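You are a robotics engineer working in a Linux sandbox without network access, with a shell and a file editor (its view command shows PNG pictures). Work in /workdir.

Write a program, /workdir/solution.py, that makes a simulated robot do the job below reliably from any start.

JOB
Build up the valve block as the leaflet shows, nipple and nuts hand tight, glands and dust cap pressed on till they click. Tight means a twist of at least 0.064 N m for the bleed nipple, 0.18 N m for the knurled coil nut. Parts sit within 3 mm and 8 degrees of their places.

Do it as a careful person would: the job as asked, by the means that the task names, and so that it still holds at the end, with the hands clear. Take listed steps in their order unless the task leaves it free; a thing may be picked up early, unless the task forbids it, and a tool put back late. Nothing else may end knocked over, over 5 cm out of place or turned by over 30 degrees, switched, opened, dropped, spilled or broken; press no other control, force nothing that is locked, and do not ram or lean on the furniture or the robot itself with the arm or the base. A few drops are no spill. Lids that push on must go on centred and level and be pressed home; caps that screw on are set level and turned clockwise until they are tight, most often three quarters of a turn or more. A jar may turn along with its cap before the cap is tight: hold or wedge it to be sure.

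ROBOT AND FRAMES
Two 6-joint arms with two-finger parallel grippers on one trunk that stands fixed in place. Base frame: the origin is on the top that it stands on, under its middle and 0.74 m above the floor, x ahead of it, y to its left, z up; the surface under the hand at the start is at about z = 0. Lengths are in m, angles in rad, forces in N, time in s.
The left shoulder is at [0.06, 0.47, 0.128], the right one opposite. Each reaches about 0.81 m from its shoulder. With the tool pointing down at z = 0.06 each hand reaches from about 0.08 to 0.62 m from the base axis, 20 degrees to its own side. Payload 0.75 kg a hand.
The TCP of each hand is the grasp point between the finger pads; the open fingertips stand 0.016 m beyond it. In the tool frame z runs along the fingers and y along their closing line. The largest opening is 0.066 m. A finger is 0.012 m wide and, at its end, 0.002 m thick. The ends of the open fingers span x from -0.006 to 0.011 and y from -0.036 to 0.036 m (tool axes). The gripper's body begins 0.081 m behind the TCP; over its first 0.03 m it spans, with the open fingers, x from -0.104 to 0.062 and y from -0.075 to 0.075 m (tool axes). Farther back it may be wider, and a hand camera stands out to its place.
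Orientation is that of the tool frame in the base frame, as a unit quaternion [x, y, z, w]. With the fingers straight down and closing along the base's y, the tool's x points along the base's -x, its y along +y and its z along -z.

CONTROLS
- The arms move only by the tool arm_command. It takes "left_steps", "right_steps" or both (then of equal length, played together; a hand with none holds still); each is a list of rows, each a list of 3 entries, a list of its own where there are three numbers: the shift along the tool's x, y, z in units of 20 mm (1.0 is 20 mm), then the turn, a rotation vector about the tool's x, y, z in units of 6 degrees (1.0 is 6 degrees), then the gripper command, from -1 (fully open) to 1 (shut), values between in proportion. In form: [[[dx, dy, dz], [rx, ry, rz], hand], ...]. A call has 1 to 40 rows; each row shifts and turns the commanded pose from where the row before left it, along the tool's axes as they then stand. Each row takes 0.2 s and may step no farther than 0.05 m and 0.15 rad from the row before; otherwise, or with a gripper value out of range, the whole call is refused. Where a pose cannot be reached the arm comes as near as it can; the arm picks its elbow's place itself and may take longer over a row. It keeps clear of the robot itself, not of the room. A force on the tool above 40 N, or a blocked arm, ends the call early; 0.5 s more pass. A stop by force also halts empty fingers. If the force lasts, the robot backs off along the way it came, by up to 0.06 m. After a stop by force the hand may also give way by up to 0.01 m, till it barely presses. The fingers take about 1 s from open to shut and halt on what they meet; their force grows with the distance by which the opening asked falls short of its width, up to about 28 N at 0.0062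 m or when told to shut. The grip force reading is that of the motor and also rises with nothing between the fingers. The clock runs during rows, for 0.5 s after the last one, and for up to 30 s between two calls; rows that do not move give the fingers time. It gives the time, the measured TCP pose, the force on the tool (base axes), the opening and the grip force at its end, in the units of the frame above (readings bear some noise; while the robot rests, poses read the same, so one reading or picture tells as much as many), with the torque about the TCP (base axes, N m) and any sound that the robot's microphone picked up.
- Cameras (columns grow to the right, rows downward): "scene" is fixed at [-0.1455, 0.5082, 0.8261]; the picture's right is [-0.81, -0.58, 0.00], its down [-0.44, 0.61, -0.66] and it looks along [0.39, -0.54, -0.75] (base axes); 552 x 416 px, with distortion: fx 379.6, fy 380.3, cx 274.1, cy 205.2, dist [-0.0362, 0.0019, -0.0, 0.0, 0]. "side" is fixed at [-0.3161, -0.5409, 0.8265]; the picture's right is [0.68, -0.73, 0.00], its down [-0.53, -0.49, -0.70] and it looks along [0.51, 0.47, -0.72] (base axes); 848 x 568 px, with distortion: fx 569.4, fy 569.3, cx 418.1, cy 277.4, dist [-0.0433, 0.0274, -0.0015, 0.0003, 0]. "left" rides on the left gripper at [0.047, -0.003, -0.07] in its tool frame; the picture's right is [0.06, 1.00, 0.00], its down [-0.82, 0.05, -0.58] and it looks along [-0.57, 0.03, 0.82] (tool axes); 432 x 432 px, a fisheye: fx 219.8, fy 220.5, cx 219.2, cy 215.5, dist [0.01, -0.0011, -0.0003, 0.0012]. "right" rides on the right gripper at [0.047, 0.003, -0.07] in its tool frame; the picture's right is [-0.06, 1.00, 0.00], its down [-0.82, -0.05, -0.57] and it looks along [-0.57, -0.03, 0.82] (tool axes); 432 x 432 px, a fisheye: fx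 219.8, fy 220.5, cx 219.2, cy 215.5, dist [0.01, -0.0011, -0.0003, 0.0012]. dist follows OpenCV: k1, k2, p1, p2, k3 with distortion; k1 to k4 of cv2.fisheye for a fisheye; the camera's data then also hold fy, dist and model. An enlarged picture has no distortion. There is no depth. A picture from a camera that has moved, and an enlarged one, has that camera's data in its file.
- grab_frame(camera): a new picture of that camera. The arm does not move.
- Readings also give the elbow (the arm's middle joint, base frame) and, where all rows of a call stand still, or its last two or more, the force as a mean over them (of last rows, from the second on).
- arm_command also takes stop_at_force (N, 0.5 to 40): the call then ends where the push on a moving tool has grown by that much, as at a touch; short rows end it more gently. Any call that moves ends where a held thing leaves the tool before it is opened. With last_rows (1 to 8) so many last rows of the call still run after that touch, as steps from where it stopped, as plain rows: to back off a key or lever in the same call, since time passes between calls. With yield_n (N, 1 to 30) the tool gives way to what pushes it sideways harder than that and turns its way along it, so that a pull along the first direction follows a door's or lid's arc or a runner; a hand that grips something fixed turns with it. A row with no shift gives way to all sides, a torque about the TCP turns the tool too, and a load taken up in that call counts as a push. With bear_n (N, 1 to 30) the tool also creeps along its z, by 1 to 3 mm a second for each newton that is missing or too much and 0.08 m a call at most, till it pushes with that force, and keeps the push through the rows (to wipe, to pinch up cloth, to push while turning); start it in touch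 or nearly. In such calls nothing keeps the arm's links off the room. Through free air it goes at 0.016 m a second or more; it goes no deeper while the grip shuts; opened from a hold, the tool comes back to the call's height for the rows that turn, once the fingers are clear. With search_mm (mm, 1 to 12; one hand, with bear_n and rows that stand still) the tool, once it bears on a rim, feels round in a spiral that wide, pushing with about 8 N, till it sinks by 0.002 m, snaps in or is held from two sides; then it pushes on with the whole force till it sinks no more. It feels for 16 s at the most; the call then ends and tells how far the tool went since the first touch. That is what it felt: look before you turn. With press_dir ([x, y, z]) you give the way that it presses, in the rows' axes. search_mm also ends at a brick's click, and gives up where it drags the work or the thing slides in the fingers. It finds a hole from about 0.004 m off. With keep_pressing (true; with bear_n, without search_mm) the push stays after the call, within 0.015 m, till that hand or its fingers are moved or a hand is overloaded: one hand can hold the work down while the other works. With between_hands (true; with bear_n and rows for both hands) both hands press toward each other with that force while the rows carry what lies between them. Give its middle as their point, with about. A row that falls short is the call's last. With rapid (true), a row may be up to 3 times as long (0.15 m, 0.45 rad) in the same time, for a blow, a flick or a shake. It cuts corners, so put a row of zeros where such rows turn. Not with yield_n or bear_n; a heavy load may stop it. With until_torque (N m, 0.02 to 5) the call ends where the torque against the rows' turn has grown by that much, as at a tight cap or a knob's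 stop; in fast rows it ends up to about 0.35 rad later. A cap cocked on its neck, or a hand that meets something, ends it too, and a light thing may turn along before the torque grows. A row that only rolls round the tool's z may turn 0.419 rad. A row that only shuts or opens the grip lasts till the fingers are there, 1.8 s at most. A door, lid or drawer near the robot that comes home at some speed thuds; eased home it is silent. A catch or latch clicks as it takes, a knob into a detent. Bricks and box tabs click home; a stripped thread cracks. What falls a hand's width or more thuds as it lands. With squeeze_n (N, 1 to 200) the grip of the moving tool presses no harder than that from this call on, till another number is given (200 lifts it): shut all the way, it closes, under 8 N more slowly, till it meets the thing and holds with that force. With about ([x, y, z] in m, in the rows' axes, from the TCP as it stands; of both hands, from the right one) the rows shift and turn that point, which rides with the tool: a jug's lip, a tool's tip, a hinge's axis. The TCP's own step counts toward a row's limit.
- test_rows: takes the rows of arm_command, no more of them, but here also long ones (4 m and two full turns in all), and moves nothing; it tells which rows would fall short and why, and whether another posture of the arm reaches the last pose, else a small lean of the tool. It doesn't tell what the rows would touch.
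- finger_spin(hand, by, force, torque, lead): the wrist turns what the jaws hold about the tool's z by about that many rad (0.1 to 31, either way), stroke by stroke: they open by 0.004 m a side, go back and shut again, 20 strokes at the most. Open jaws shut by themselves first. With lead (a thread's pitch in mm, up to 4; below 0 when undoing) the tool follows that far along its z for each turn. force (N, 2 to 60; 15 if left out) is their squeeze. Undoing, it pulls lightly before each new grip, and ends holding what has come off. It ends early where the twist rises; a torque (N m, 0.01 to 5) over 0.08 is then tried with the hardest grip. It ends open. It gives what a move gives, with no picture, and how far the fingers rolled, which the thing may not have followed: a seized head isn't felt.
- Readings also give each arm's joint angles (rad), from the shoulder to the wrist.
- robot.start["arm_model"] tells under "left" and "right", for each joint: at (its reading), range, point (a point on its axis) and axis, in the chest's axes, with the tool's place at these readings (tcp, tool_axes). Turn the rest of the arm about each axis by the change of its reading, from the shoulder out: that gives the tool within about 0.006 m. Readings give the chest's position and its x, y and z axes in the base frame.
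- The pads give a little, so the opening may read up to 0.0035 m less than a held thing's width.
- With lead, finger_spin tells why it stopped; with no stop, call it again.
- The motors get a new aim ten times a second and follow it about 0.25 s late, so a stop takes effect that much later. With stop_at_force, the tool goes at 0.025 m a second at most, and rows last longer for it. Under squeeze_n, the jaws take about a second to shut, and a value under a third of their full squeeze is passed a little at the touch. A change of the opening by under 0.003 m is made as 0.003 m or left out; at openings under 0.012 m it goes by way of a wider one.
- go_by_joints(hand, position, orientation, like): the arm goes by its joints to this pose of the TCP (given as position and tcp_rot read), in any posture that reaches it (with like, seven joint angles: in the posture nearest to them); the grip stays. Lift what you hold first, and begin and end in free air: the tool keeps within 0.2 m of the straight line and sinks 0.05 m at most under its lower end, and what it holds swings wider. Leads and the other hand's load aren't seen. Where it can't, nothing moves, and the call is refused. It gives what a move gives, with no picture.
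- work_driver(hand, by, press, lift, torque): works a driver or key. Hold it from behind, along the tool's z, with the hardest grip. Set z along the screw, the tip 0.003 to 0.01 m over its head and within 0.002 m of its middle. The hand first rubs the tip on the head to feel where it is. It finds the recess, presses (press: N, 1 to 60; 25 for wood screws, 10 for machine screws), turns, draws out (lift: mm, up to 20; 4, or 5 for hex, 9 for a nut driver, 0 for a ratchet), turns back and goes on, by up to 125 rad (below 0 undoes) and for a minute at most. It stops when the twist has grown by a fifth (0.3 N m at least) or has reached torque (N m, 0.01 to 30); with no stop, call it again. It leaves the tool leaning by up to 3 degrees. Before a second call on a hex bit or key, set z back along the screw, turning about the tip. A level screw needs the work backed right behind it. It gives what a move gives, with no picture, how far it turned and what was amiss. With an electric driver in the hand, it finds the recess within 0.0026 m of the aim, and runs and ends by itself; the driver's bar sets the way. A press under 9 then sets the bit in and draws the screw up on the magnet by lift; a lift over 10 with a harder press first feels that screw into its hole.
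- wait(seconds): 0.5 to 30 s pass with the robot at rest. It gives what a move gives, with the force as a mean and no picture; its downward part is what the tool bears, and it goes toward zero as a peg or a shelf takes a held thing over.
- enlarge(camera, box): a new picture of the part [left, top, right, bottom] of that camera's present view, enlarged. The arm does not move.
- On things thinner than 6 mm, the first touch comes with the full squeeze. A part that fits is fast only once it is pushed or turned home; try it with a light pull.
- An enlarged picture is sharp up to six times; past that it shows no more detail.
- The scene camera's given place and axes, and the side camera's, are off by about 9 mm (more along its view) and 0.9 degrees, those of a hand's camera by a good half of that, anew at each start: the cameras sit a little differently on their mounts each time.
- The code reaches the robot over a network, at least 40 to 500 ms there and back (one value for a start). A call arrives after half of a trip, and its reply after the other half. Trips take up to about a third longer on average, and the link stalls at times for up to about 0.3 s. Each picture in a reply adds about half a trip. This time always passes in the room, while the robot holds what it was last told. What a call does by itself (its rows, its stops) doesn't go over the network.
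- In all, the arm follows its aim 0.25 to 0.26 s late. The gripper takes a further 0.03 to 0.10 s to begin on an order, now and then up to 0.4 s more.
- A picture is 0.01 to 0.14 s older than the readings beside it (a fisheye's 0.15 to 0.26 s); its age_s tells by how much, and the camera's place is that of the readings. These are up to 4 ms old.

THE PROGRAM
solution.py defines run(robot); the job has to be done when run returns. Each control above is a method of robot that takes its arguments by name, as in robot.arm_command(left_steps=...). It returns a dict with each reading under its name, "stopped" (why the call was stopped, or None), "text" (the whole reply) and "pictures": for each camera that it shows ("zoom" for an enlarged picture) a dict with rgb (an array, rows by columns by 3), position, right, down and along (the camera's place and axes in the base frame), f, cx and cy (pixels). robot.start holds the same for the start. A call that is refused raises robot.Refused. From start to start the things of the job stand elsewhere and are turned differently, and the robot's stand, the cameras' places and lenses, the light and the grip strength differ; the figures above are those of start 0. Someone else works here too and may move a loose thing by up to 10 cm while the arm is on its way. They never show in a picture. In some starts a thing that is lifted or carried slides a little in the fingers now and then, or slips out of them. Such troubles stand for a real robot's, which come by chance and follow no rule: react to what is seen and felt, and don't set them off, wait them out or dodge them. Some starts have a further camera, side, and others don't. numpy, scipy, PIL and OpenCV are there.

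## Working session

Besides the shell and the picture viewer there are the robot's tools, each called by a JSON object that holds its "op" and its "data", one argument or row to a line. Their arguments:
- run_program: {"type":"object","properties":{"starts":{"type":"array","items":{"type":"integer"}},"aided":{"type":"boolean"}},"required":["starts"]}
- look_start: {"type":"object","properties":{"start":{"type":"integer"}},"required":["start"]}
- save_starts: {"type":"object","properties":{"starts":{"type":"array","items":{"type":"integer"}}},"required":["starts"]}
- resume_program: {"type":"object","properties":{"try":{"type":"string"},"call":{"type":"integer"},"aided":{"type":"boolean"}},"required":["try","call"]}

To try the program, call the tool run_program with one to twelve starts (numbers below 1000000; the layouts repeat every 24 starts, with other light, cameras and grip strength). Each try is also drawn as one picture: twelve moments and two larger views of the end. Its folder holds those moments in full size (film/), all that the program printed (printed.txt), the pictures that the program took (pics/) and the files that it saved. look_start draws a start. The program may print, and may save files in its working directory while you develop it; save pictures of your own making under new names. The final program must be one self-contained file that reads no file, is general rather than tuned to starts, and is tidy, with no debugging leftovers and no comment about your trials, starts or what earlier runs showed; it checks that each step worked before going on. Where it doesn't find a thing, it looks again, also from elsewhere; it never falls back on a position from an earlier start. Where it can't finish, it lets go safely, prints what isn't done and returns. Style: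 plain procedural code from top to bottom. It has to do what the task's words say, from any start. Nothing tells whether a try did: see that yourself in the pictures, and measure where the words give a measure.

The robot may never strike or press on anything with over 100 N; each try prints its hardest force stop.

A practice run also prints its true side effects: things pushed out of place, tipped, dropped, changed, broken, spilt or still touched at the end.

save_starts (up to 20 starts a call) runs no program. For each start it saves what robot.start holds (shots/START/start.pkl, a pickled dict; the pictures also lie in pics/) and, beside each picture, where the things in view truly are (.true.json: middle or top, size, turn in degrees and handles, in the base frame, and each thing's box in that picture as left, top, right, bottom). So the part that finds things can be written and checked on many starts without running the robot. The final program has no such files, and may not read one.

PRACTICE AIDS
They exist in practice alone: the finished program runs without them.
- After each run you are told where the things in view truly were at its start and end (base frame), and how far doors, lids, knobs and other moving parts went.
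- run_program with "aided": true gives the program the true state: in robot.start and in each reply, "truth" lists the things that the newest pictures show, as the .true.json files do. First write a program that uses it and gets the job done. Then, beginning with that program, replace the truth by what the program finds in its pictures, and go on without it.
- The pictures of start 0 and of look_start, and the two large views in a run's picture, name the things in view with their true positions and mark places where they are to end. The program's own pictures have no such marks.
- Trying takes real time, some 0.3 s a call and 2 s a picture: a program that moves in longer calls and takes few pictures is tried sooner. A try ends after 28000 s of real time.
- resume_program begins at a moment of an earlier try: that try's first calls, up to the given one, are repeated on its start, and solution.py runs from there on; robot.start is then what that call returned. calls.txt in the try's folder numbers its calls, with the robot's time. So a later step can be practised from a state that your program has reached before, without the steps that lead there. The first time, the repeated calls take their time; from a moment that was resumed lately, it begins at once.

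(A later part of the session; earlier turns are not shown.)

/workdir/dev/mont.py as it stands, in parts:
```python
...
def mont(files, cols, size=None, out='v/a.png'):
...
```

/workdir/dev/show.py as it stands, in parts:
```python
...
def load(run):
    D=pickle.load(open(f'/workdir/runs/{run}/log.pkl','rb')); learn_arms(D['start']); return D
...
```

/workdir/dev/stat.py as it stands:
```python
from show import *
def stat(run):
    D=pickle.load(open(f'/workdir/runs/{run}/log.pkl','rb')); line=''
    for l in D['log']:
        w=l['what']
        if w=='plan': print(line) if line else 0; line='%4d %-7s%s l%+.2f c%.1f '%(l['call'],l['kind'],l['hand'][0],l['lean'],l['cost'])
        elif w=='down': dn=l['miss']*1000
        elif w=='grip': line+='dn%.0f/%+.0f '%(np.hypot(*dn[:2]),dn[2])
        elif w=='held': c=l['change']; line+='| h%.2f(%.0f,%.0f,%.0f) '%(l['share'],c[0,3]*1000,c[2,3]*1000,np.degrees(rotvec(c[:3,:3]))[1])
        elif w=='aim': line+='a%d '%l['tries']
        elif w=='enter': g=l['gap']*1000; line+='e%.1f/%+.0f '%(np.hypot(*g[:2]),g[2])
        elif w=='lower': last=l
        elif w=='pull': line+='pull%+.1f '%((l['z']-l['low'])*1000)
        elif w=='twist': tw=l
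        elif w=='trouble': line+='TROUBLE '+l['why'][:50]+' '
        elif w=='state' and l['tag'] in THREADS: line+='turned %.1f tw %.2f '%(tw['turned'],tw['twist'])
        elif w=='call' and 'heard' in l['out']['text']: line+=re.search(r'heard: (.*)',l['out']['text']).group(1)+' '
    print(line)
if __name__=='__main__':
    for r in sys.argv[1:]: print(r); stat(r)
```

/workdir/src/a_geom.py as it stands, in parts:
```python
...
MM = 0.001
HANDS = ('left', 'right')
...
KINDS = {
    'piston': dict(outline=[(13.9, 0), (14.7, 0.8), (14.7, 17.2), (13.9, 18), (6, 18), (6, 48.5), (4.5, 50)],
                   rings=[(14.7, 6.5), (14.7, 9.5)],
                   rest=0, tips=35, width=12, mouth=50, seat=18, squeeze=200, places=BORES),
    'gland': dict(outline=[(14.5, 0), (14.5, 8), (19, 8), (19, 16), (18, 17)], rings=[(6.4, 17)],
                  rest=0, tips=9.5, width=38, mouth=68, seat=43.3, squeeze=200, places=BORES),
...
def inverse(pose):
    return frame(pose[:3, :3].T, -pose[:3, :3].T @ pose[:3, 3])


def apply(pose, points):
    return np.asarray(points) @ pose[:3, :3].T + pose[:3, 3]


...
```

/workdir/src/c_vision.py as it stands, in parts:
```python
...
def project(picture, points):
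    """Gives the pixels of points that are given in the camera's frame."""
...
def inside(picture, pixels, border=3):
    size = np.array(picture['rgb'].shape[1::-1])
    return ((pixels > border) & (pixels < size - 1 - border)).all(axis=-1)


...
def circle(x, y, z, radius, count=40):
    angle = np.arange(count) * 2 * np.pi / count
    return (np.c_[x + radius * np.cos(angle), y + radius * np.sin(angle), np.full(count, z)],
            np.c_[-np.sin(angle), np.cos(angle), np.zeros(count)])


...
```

```bash
cd /workdir && cat > t31.py <<'EOF'
from dev.show import *
R=[]
for s in (0,7,3):
    D=load('014_start%d'%s); T=[l for l in D['log'] if l['what']=='test']; R.append(np.array([l['d'] for l in T])*1000)
for i,l in enumerate(T[:24]): print(l['v'],''.join('+' if x>0 else '-' for x in l['s']),*[' '.join('%5.1f'%r[i,j] for r in R)+' |' for j in range(6)])
print([l for l in D['log'] if l['what']=='call'][5]['out']['text'])
EOF
python3 t31.py
```

```text
A +++---  -0.1   0.9   0.6 |  16.1  16.2  15.7 |   8.4   2.5   8.9 |  -1.9  -0.4  -0.7 |   4.9   3.4  -0.9 |  -1.9  -3.2   0.3 |
A ---+++   0.5   0.1   0.3 |  10.7  12.6  12.0 |  10.2   8.0  10.2 |  -0.4  -0.6   1.3 |  -2.2   0.5   1.1 |   5.0   3.5   2.1 |
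A ---+++   0.9  -0.7  -0.3 |  15.1  13.2  10.8 |   7.0   8.8   8.7 |  -0.6  -0.3  -0.2 |  -5.2  -0.9  -3.9 |   5.1  -0.3   2.1 |
A +++---   0.3   2.3   0.8 |  14.4  17.2  16.5 |  10.8   8.2   7.7 |  -1.1  -0.8  -0.6 |  -1.8  -2.9  -2.3 |  -0.3   3.9   4.3 |
B ++++++   2.9   0.3   1.0 |  17.6  18.1  13.3 |   8.4   5.6  12.6 |  -0.3  -0.5  -0.5 |  -5.1   0.8  -3.0 |   5.5  -2.0  -0.1 |
B ------   2.2  -1.8   1.0 |  12.5  20.0  16.2 |   7.7   3.1   7.1 |  -0.5  -1.9   1.1 |  -0.7  -1.2  -0.9 |   4.2  -5.3   1.9 |
B ++-++-   2.8   1.6   0.2 |  12.7  12.3  14.6 |  12.0  10.5   7.2 |  -0.7  -2.1   2.2 |  -1.9  -2.8   0.8 |   2.3   4.6  -1.9 |
B --+--+   1.9   2.3   1.9 |  14.6  16.3  14.3 |   5.1   7.2   9.0 |   1.0  -0.8  -0.5 |  -0.8  -0.7  -1.3 |   0.1   2.0   0.2 |
C -++-++   1.5   3.3   1.0 |  16.1  15.4  14.5 |   6.4   3.5   6.1 |   1.5  -0.3  -1.9 |  -5.1  -2.8  -2.8 |  -2.1   4.9  -1.6 |
C +--+--   1.0   2.2   1.7 |  14.9  11.5  14.0 |   8.1  12.4   7.3 |   1.4  -2.2   1.6 |  -0.5  -4.6  -3.2 |   3.9   2.0   0.1 |
C +--+-+   3.1   0.3   2.9 |  19.1  16.1  15.1 |  -0.7   6.3   6.8 |  -2.3  -1.0  -0.9 |   5.3   1.2  -0.7 |   1.9  -3.3   4.0 |
C -++-+-   5.6   1.5   3.2 |  14.7  14.1  10.5 |   8.3   5.1   9.2 |  -1.8  -2.1   1.6 |  -0.7   2.3   1.4 |   2.0   3.8   4.3 |
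D ------   1.7  -3.2   3.2 |  16.5  16.6  14.4 |   9.9  11.4   5.6 |  -0.7  -0.7  -0.6 |  -5.6  -1.0   2.7 |   3.7  -7.2   4.0 |
D ++++++   0.8  -0.3   3.1 |   8.6  24.6  12.9 |  10.7  -2.3   9.2 |  -0.7  -0.3   1.7 |  -4.3   2.6  -0.6 |  -0.0  -0.2   3.9 |
D ---+++   1.5  -0.5   2.5 |  14.9  15.9  12.0 |  13.1   6.6   6.4 |  -2.1  -2.3  -0.8 |  -7.6  -1.0  -1.0 |   2.1  -0.1   3.9 |
D +++---   1.3   2.2   2.1 |  13.4  15.5  12.8 |  10.2  13.7   9.3 |  -0.4  -0.7  -2.6 |  -3.5  -2.8  -3.7 |  -2.1   5.1   5.4 |
E -++--+  -0.1   0.9   1.3 |  19.6  18.4  14.1 |   8.0   3.9   9.1 |  -0.3  -3.1  -2.5 |  -1.9   0.9  -0.9 |   2.1   1.7   4.1 |
E +--++-  -2.4   1.0   0.8 |  20.1  21.4  13.8 |   6.2  -2.1   5.8 |  -0.7  -2.0  -0.6 |  -8.3   2.2   1.3 |  -3.2  -2.3  -0.0 |
E ++-+++   0.3  -3.3   2.9 |  15.9  19.9  12.8 |   5.3   1.5   4.2 |  -2.7  -2.1  -0.4 |   1.0   0.8  -0.7 |   3.9  -5.2   2.3 |
E --+---  -0.6   2.6  -1.4 |  17.9  21.6  15.4 |   4.5  -2.8  -1.3 |  -0.1  -2.5  -0.7 |  -3.8   4.1   4.4 |  -1.9   1.6   1.9 |
F +++-+-  -2.5  -4.3  -1.4 |  14.1  16.6  14.2 |   6.5   0.3   1.1 |  -0.4   1.2  -0.5 |   0.3  -0.7   4.7 |  -5.2  -5.4   0.3 |
F ---+-+  -2.7  -0.8  -1.5 |  18.2  24.3  17.6 |   6.4   4.0   6.3 |  -2.3  -0.7  -0.5 |   4.6   1.4   3.0 |  -2.7  -5.5   0.2 |
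F ++++--  -1.9  -3.1  -2.1 |  13.9  15.4  14.1 |  -0.2  -1.3  -0.4 |  -0.2   2.5   2.1 |   4.4   3.5   2.7 |  -7.1  -7.3  -4.7 |
F ----++   0.9  -3.2  -2.1 |  23.2  22.4  17.4 |   2.2  -3.7   6.7 |  -3.6   1.0  -1.9 |   3.2   9.8   1.4 |  -2.8  -5.7   0.2 |
clock: 20.0
left_position: [0.2002, 0.0788, 0.16]
left_tcp_rot: [0.353, 0.935, 0.0, 0.001]
left_force: [1.5, -5.3, 1.2]
left_wrist_torque: [0.15, 0.01, 0.0]
left_opening: 0.0659
left_finger_force: 0.0
left_joint angles: [1.227, 0.204, 0.0, 1.532, 0.0, 1.401, 0.503]
left_elbow: [0.0999, 0.358, 0.41]
right_position: [0.3822, -0.4053, 0.2563]
right_tcp_rot: [-0.001, 1.0, -0.001, -0.007]
right_force: [-0.4, -0.3, 0.3]
right_wrist_torque: [0.06, -0.05, -0.01]
right_opening: 0.0659
right_finger_force: 0.0
right_joint angles: [0.197, -0.089, 0.0, 1.58, 0.002, 1.665, 0.194]
right_elbow: [0.092, -0.4641, 0.432]
left joints allow a turn about the tool's z of: [3.491, -2.443]
chest position: [-0.0001, 0.0002, 0.1281]
chest axes: [[1.0, 0.0, 0.0], [0.0, 1.0, 0.0], [0.0, 0.0, 1.0]]
```

```bash
cd /workdir && python3 dev/stat.py 013_start3 2>/dev/null || (cd dev && python3 stat.py 013_start3); ls runs/013_start3 | head; tail -3 runs/013_start3/calls.txt
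```

```text
013_start3
  76 piston r l+0.00 c0.2 dn0/-0 | h0.72(0,1,0) a5 e0.2/-3 
 104 piston r l+0.00 c0.9 dn1/+1 | h0.78(0,1,0) a2 e0.2/-4 
 130 gland  r l+0.00 c0.5 dn1/-1 | h0.64(0,1,-0) a6 e0.1/-5 snap 
 160 gland  r l+0.00 c0.6 dn1/-0 | h0.61(-0,-1,2) a1 e0.2/-2 e0.2/-5 snap 
 189 nipple r l+0.00 c0.9 dn1/-1 | h0.58(-0,-0,-0) a2 e0.9/-0 e0.7/-1 e0.7/-1 pull+0.2 turned 37.9 tw 0.27 
 302 cap    r l+0.00 c0.4 dn1/-0 | h0.31(1,0,1) a2 e0.8/-2 e0.4/-4 snap 
 331 plungerr l+0.00 c0.0 dn0/+0 | h0.64(1,1,0) a4 e0.2/-4 
 361 plungerr l+0.00 c0.0 dn1/-1 | h0.61(1,0,0) a6 e0.3/-5 
 392 plungerr l+0.00 c0.0 dn1/-1 | h0.51(1,0,1) a8 e0.5/-1 e0.2/-4 TROUBLE it is out of reach 
3111 seal   l l-0.12 c1.2 dn1/-1 | h0.41(1,0,0) a8 e1.1/-1 e0.9/-2 e0.3/-4 
3147 seal   l l+0.00 c0.8 dn0/-1 | h0.31(1,0,-0) a7 e0.2/+1 e1.0/-2 e0.5/-3 
3185 seal   l l+0.00 c0.6 dn0/-1 | h0.37(1,0,-1) a1 e0.9/-1 e0.9/-1 e0.0/-5 
3214 coil   l l-0.25 c2.0 dn1/-0 | h0.63(0,2,0) a2 e1.1/+1 e0.6/-1 e0.6/-5 
3243 coil   l l-0.12 c1.6 dn0/+0 | h0.63(0,1,0) a0 e0.2/+2 e0.1/-1 e0.4/-5 
3272 coil   l l+0.12 c1.7 dn1/-1 | h0.60(0,1,-0) a3 e0.5/-1 e0.2/-5 
3302 nut    l l-0.12 c0.9 dn1/-1 TROUBLE stopped in row 9 (left hand): the held thing left  TROUBLE it is out of reach TROUBLE it is out of reach 
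calls.txt
film
film.png
log.pkl
pics
printed.txt
solution.py
3440 1607.8 s enlarge
3441 1609.7 s arm_command
3442 1609.8 s enlarge
```

```bash
cd /workdir && python3 dev/show.py 013_start3 v 3295 3318; python3 - <<'EOF'
from dev.show import *
D=load('013_start3')
for l in D['log']:
    if l['what']=='call' and 3300<l['call']<3330:
        if l['out'].get('stopped'): print(l['out']['text'][:600])
        for t in l['out'].get('truth') or []:
            if 'nut' in t['name']: print(l['call'],t)
EOF
ls runs/013_start3/pics | tail -30
```

```text
3295 1437 arm [13] [ 84.5  35.7 145.9] [ 0.7 -4.9 -1.4] 0.02 65.5 0 
3296 --- coil
3299 1441 arm [12] [147.7 157.3 141.1] [ 1.8 -8.   0.7] 0.04 37.4 0 
3300 look kind=nut pose=[141.3 162.5  -0.1  -0.   -0.   82. ] share=0.73
3302 plan kind=nut lean=-0.12 take=5.24 put=5.50 cost=0.90
3303 1444 arm [9] [141.1 166.2  45. ] [ 0.4 -0.8  2.5] 0.04 37.4 0 
3304 1447 arm [13] [141.6 165.9  45.1] [-0.1 -1.3 -2.4] 0.01 37.4 0 
3305 1450 arm [13] [142.2 168.   45.8] [-0.1 -1.7 -1.3] 0.01 37.4 0 
3306 1452 arm [7] [141.8 167.4  18.6] [ 0.5 -0.5  3.2] 0.06 37.4 0 
3306 down miss=[-0.9 -1.1 -1.3]
3306 down miss=[-0.9 -1.1 -1.3]
3307 1453 arm [1, 200] [142.2 167.8  17.9] [-0.1 -0.3  4.5] 0.05 24.6 25 
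3307 grip kind=nut width=24.6 held=[ 3.6 -0.  18.4]
3308 1455 arm [6] [142.1 167.7  47.4] [-0.3 -0.6 -5.2] -0.02 24.6 25 
3309 1458 arm [24] [140.9 166.9 148.7] [-0.8 -0.2  0.1] -0.03 0.0 20 stopped in row 9 (left hand): the held thing left the tool; the commanded pose is now the measured one
3309 trouble kind=nut why=stopped in row 9 (left hand): the held thing left the tool; the commanded pose is now the measured one
3309 --- trouble
3310 1460 arm [1] [140.9 166.9 148.6] [ 0.8 -0.3 -0.7] -0.02 37.8 0 
3311 1461 arm [6] [140.7 168.8 177. ] [-0.2  0.5 -4.9] 0.01 37.8 0 
3312 1462 arm [2] [140.3 170.6 196. ] [ 0.1 -0.5 -5.1] -0.02 37.8 0 
3313 1463 go_  [139.9 175.3 197.8] [ 0.8 -2.3 -3.5] -0.05 37.8 0 
3314 1466 arm [11] [283.2 137.6 246. ] [-5.1  6.1 -4.2] 0.00 65.9 0 
3316 1468 arm [6] [146.8 135.5 246.4] [ 1.5 -7.6  3.9] -0.07 65.9 0 
3318 1470 arm [6] [ 21.5 146.  245.2] [0.2 1.4 1.9] 0.01 65.9 0 
3301 {'name': 'knurled coil nut', 'centre': [0.137, 0.164, 0.011], 'size': [0.026, 0.026, 0.022], 'yaw': 79.0, 'tilt': 0, 'foot_top_z': [0.0, 0.022]}
3302 {'name': 'knurled coil nut', 'centre': [0.137, 0.164, 0.011], 'size': [0.026, 0.026, 0.022], 'yaw': 79.0, 'tilt': 0, 'foot_top_z': [0.0, 0.022]}
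3303 {'name': 'knurled coil nut', 'centre': [0.137, 0.164, 0.011], 'size': [0.026, 0.026, 0.022], 'yaw': 79.0, 'tilt': 0, 'foot_top_z': [0.0, 0.022]}
3304 {'name': 'knurled coil nut', 'centre': [0.137, 0.164, 0.011], 'size': [0.026, 0.026, 0.022], 'yaw': 79.0, 'tilt': 0, 'foot_top_z': [0.0, 0.022]}
3305 {'name': 'knurled coil nut', 'centre': [0.137, 0.164, 0.011], 'size': [0.026, 0.026, 0.022], 'yaw': 79.0, 'tilt': 0, 'foot_top_z': [0.0, 0.022]}
3306 {'name': 'knurled coil nut', 'centre': [0.137, 0.164, 0.011], 'size': [0.026, 0.026, 0.022], 'yaw': 79.0, 'tilt': 0, 'foot_top_z': [0.0, 0.022]}
3307 {'name': 'knurled coil nut', 'centre': [0.137, 0.164, 0.011], 'size': [0.026, 0.026, 0.022], 'yaw': 78.0, 'tilt': 0, 'foot_top_z': [0.0, 0.022]}
3308 {'name': 'knurled coil nut', 'centre': [0.137, 0.164, 0.041], 'size': [0.026, 0.026, 0.022], 'yaw': 78.0, 'tilt': 0, 'foot_top_z': [0.03, 0.052]}
clock: 1458.1
left_position: [0.1409, 0.1669, 0.1487]
left_tcp_rot: [0.498, 0.866, -0.02, 0.048]
left_force: [-0.8, -0.2, 0.1]
left_wrist_torque: [-0.04, -0.08, -0.03]
left_opening: 0.0
left_finger_force: 19.8
left_joint angles: [1.339, -0.171, 0.0, 2.033, -0.047, 1.185, 0.309]
left_elbow: [0.0621, 0.4629, 0.4339]
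right_position: [0.2314, -0.4004, 0.2683]
right_tcp_rot: [0.191, 0.981, 0.029, -0.004]
right_force: [-0.4, -0.3, -0.5]
right_wrist_torque: [0.01, -0.03, 0.01]
right_opening: 0.0659
right_finger_force: 0.0
right_joint angles: [0.325, -0.579, 0.0, 1.962, 0.058, 1.737, 0.719]
right_elbo
3309 {'name': 'knurled coil nut', 'centre': [0.161, 0.143, 0.011], 'size': [0.026, 0.026, 0.022], 'yaw': 30.0, 'tilt': 180, 'foot_top_z': [0.0, 0.022]}
3310 {'name': 'knurled coil nut', 'centre': [0.161, 0.143, 0.011], 'size': [0.026, 0.026, 0.022], 'yaw': 30.0, 'tilt': 180, 'foot_top_z': [0.0, 0.022]}
3311 {'name': 'knurled coil nut', 'centre': [0.161, 0.143, 0.011], 'size': [0.026, 0.026, 0.022], 'yaw': 30.0, 'tilt': 180, 'foot_top_z': [0.0, 0.022]}
3312 {'name': 'knurled coil nut', 'centre': [0.161, 0.143, 0.011], 'size': [0.026, 0.026, 0.022], 'yaw': 30.0, 'tilt': 180, 'foot_top_z': [0.0, 0.022]}
3313 {'name': 'knurled coil nut', 'centre': [0.161, 0.143, 0.011], 'size': [0.026, 0.026, 0.022], 'yaw': 30.0, 'tilt': 180, 'foot_top_z': [0.0, 0.022]}
3314 {'name': 'knurled coil nut', 'centre': [0.161, 0.143, 0.011], 'size': [0.026, 0.026, 0.022], 'yaw': 30.0, 'tilt': 180, 'foot_top_z': [0.0, 0.022]}
3315 {'name': 'knurled coil nut', 'centre': [0.161, 0.143, 0.011], 'size': [0.026, 0.026, 0.022], 'yaw': 30.0, 'tilt': 180, 'foot_top_z': [0.0, 0.022]}
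3316 {'name': 'knurled coil nut', 'centre': [0.161, 0.143, 0.011], 'size': [0.026, 0.026, 0.022], 'yaw': 30.0, 'tilt': 180, 'foot_top_z': [0.0, 0.022]}
3317 {'name': 'knurled coil nut', 'centre': [0.161, 0.143, 0.011], 'size': [0.026, 0.026, 0.022], 'yaw': 30.0, 'tilt': 180, 'foot_top_z': [0.0, 0.022]}
3318 {'name': 'knurled coil nut', 'centre': [0.161, 0.143, 0.011], 'size': [0.026, 0.026, 0.022], 'yaw': 30.0, 'tilt': 180, 'foot_top_z': [0.0, 0.022]}
3319 {'name': 'knurled coil nut', 'centre': [0.161, 0.143, 0.011], 'size': [0.026, 0.026, 0.022], 'yaw': 30.0, 'tilt': 180, 'foot_top_z': [0.0, 0.022]}
3320 {'name': 'knurled coil nut', 'centre': [0.161, 0.143, 0.011], 'size': [0.026, 0.026, 0.022], 'yaw': 30.0, 'tilt': 180, 'foot_top_z': [0.0, 0.022]}
3321 {'name': 'knurled coil nut', 'centre': [0.161, 0.143, 0.011], 'size': [0.026, 0.026, 0.022], 'yaw': 30.0, 'tilt': 180, 'foot_top_z': [0.0, 0.022]}
3322 {'name': 'knurled coil nut', 'centre': [0.161, 0.143, 0.011], 'size': [0.026, 0.026, 0.022], 'yaw': 30.0, 'tilt': 180, 'foot_top_z': [0.0, 0.022]}
3323 {'name': 'knurled coil nut', 'centre': [0.161, 0.143, 0.011], 'size': [0.026, 0.026, 0.022], 'yaw': 30.0, 'tilt': 180, 'foot_top_z': [0.0, 0.022]}
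3324 {'name': 'knurled coil nut', 'centre': [0.161, 0.143, 0.011], 'size': [0.026, 0.026, 0.022], 'yaw': 30.0, 'tilt': 180, 'foot_top_z': [0.0, 0.022]}
3325 {'name': 'knurled coil nut', 'centre': [0.161, 0.143, 0.011], 'size': [0.026, 0.026, 0.022], 'yaw': 30.0, 'tilt': 180, 'foot_top_z': [0.0, 0.022]}
3326 {'name': 'knurled coil nut', 'centre': [0.161, 0.143, 0.011], 'size': [0.026, 0.026, 0.022], 'yaw': 30.0, 'tilt': 180, 'foot_top_z': [0.0, 0.022]}
3327 {'name': 'knurled coil nut', 'centre': [0.161, 0.143, 0.011], 'size': [0.026, 0.026, 0.022], 'yaw': 30.0, 'tilt': 180, 'foot_top_z': [0.0, 0.022]}
3328 {'name': 'knurled coil nut', 'centre': [0.161, 0.143, 0.011], 'size': [0.026, 0.026, 0.022], 'yaw': 30.0, 'tilt': 180, 'foot_top_z': [0.0, 0.022]}
3329 {'name': 'knurled coil nut', 'centre': [0.161, 0.143, 0.011], 'size': [0.026, 0.026, 0.022], 'yaw': 30.0, 'tilt': 180, 'foot_top_z': [0.0, 0.022]}
354_zoom.json
354_zoom.png
355_zoom.json
355_zoom.png
370_zoom.json
370_zoom.png
374_zoom.json
374_zoom.png
385_zoom.json
385_zoom.png
386_zoom.json
386_zoom.png
402_zoom.json
402_zoom.png
406_zoom.json
406_zoom.png
416_zoom.json
416_zoom.png
417_zoom.json
417_zoom.png
434_zoom.json
434_zoom.png
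439_zoom.json
439_zoom.png
447_zoom.json
447_zoom.png
448_zoom.json
448_zoom.png
470_zoom.json
470_zoom.png
```

```bash
cd /workdir && cat > t32.py <<'EOF'
from dev.show import *
from dev.mont import mont
D=load(sys.argv[1]); S=[l for l in D['log'] if l['what']=='survey'][:12]
print(S[0]['picture']['rgb'].shape,S[0]['picture']['f'])
mont([l['picture']['rgb'][...,::-1].copy() for l in S],4,480)
EOF
python3 t32.py 013_start7
```

```text
(432, 432, 3) 250.2
```

View /workdir/v/a.png

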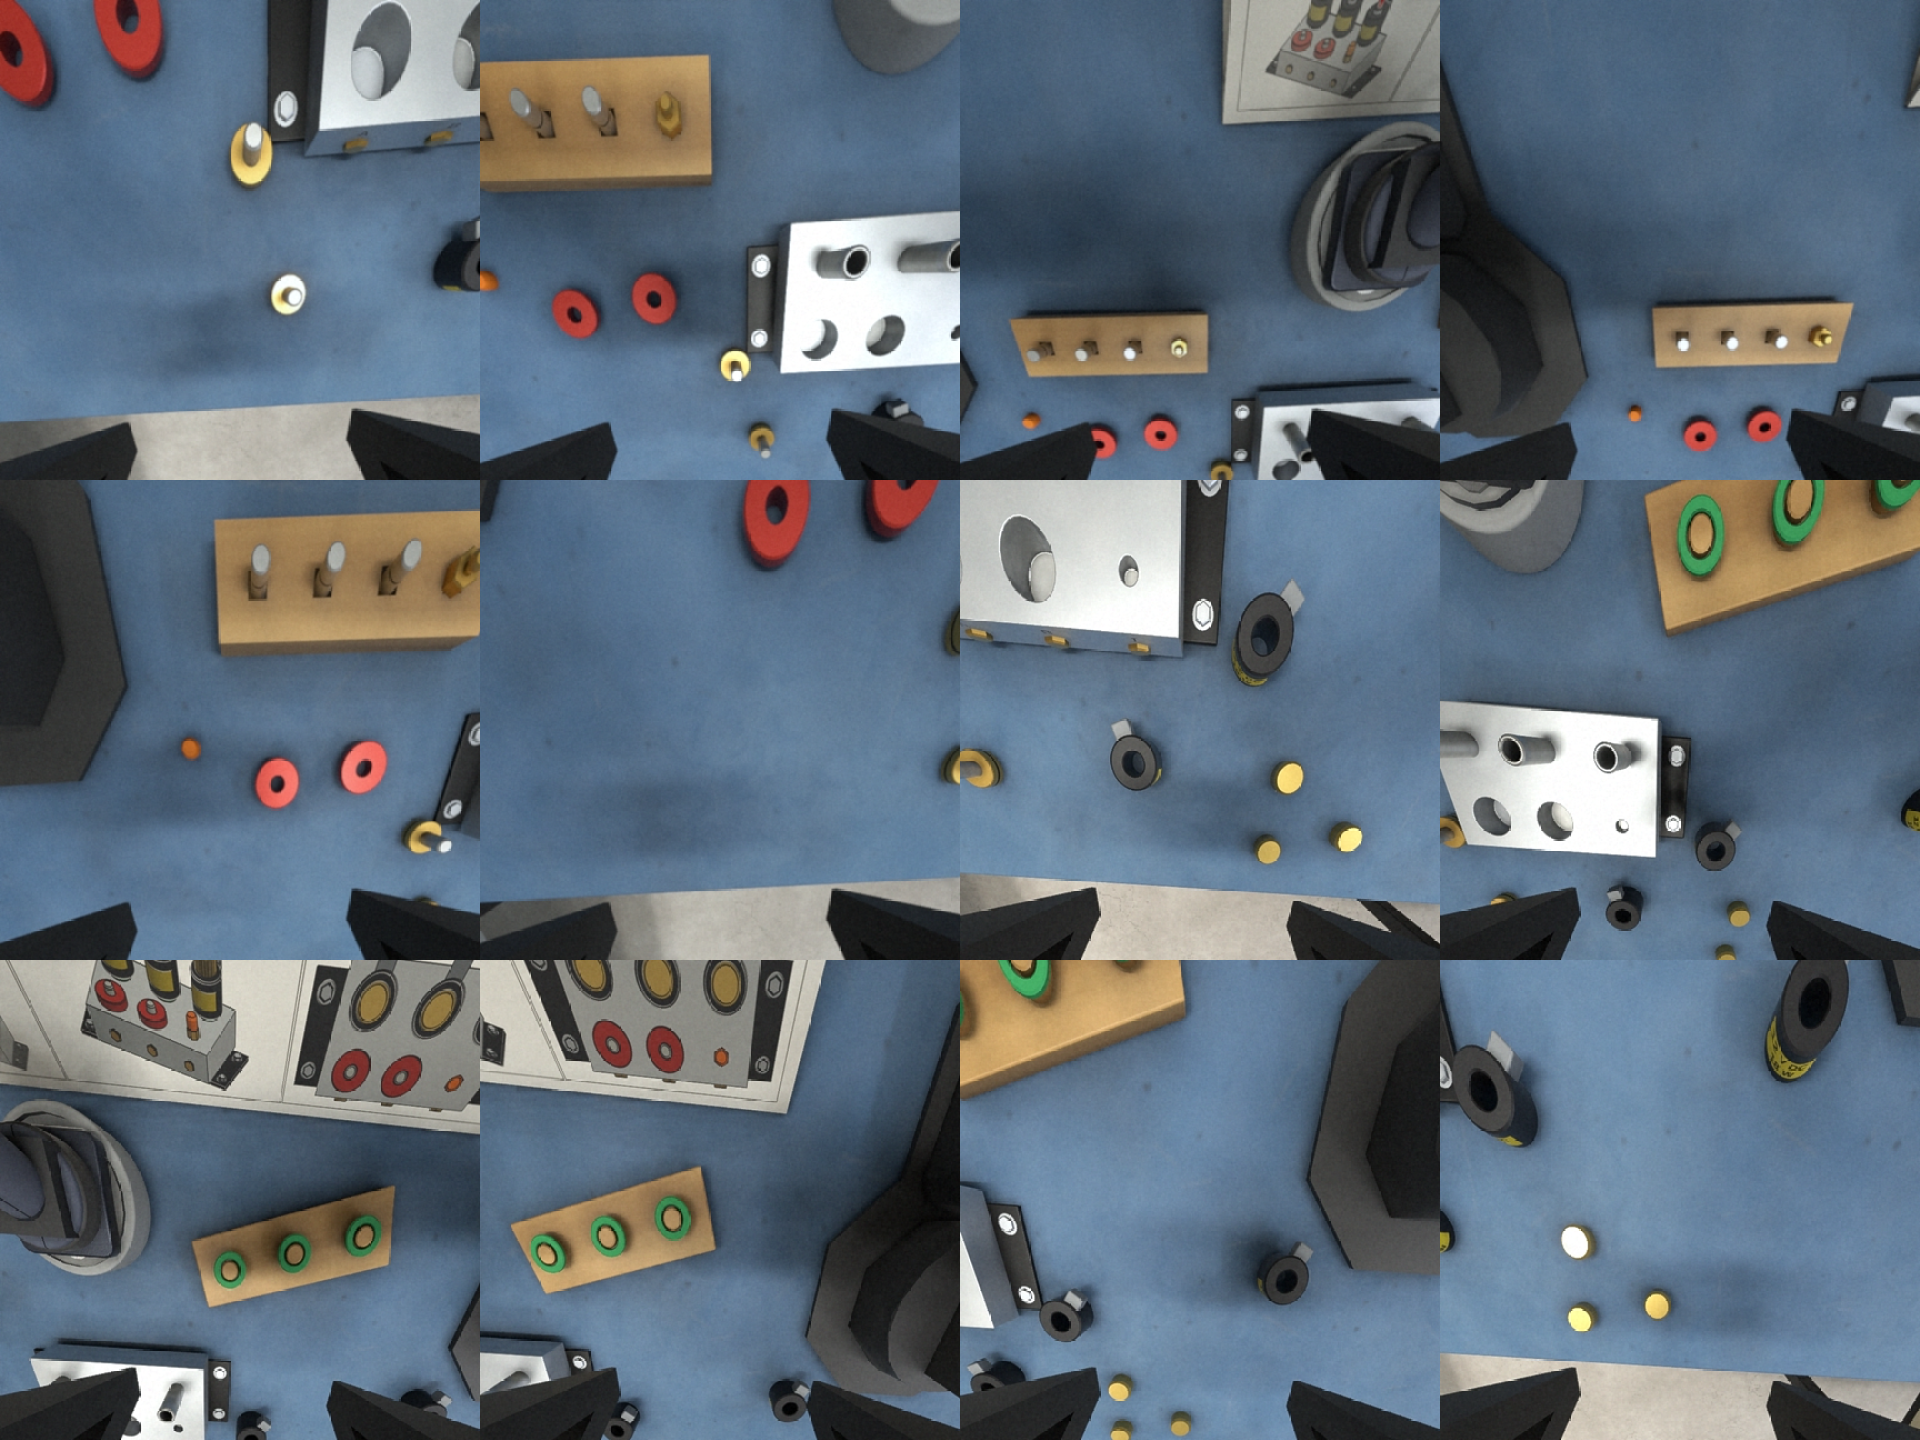

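```bash
cd /workdir && cat > t33.py <<'EOF'
from dev.show import *
FACES={'piston':(8,13,18),'gland':(8,17,17),'nipple':(4.5,6,21),'cap':(0,5,15),'plunger':(0,3,46),'seal':(10,12.5,5),'coil':(11,16,40),'nut':(0,10,22)}
out=[]
for s in (0,3,7,10):
    D=load('013_start%d'%s); S=[l for l in D['log'] if l['what']=='survey'][:12]
    P=[l for l in D['log'] if l['what']=='found'][0]['parts']; L=[l for l in D['log'] if l['what']=='look']
    for hand in HANDS:
        px=np.vstack([l['picture']['rgb'].reshape(-1,3) for l in S if l['hand']==hand]).astype(float)
        t=np.median(px[px[:,2]>1.25*px[:,0]+5],axis=0); print(s,hand,'table',t,t/t[1],[int(np.median(l['picture']['rgb'][...,1])) for l in S if l['hand']==hand])
    for l in L:
        k=l['kind']; a,b,z=FACES[k]; pts=apply(l['pose'],np.vstack([circle(0,0,z*MM,r*MM,12)[0] for r in np.linspace(a,b,3)]))
        for v in S:
            p=v['picture']; u=project(p,apply(inverse(p['pose']),pts))
            if inside(p,u).all() and u[:,1].max()<360:
                c=np.median(p['rgb'][np.round(u[:,1]).astype(int),np.round(u[:,0]).astype(int)],axis=0); out.append((k,s,c))
for k in KINDS:
    print(k)
    for s in (0,3,7,10):
        c=np.array([o[2] for o in out if o[0]==k and o[1]==s]).astype(np.uint8)
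        if len(c): print('  ',s,' '.join('%d/%d/%d'%tuple(x) for x in cv2.cvtColor(c[None],cv2.COLOR_RGB2HSV)[0][:14]))
EOF
python3 t33.py
```

```text
0 left table [ 83. 100. 121.] [0.8 1.  1.2] [98, 98, 108, 107, 101, 93]
0 right table [ 87. 106. 126.] [0.8 1.  1.2] [91, 112, 118, 129, 104, 104]
3 left table [ 81. 101. 123.] [0.8 1.  1.2] [116, 101, 84, 88, 93, 110]
3 right table [ 70.  91. 115.] [0.8 1.  1.3] [101, 87, 88, 85, 90, 93]
7 left table [ 95. 120. 145.] [0.8 1.  1.2] [127, 105, 107, 100, 122, 131]
7 right table [ 81. 105. 130.] [0.8 1.  1.2] [114, 107, 90, 98, 104, 111]
10 left table [ 90. 111. 133.] [0.8 1.  1.2] [117, 109, 118, 121, 99, 106]
10 right table [ 76.  90. 106.] [0.8 1.  1.2] [78, 88, 99, 100, 84, 89]
piston
   0 22/115/243 19/154/83 21/125/214 20/128/251 18/142/182 19/147/90 19/133/196 21/123/251
   3 20/111/108 22/144/133 31/73/248 21/125/187 22/134/162 20/121/141
   7 34/35/253 24/120/228 27/91/254 20/131/201
   10 30/55/255 30/64/255 17/153/112 30/15/255 21/137/177 19/137/153
gland
   0 2/192/145 3/149/252 2/193/161 3/130/245 2/173/172 2/182/170
   3 2/184/141 2/166/164 2/148/224 2/169/174 1/159/185 1/139/222
   7 2/172/172 2/151/233 2/164/166 2/140/244
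   10 2/179/185 3/131/253 2/161/248 2/187/117 2/162/217 2/157/240
nipple
   0 17/137/154 18/157/135 22/100/209
   3 19/154/121 21/126/195 21/129/207 19/145/107
   7 20/149/139 28/63/213 22/119/203
   10 25/109/255 18/168/82 18/149/140 20/141/204
cap
   0 12/215/146 12/205/173 12/198/235
   3 13/199/168
   7 13/198/182
   10 13/195/254 13/202/208 13/195/234 13/195/255 12/200/204 13/194/234 13/195/255 12/201/204 13/194/234
plunger
   0 17/23/158 105/2/251 16/32/121 135/2/251 16/19/223
   3 75/8/131 90/4/255 90/7/253 70/5/151 80/7/115 85/8/201 90/6/255 80/9/177 98/6/162 90/11/255 85/8/185
   7 42/8/152 98/15/249 93/10/255 45/9/166 36/10/133 43/9/200 98/8/254 48/7/175 53/7/155 97/9/255 42/8/167
seal
   0 66/132/108 66/117/135 65/124/121
   3 69/142/104 68/141/141 69/144/115 67/135/128 68/133/127 69/146/138 67/135/115 69/145/97 69/148/133
coil
   3 150/5/51 0/0/60 20/11/69 20/11/72 15/8/68 107/31/57 15/12/88
nut
   3 21/143/201 21/145/141 28/92/250 21/143/186
```

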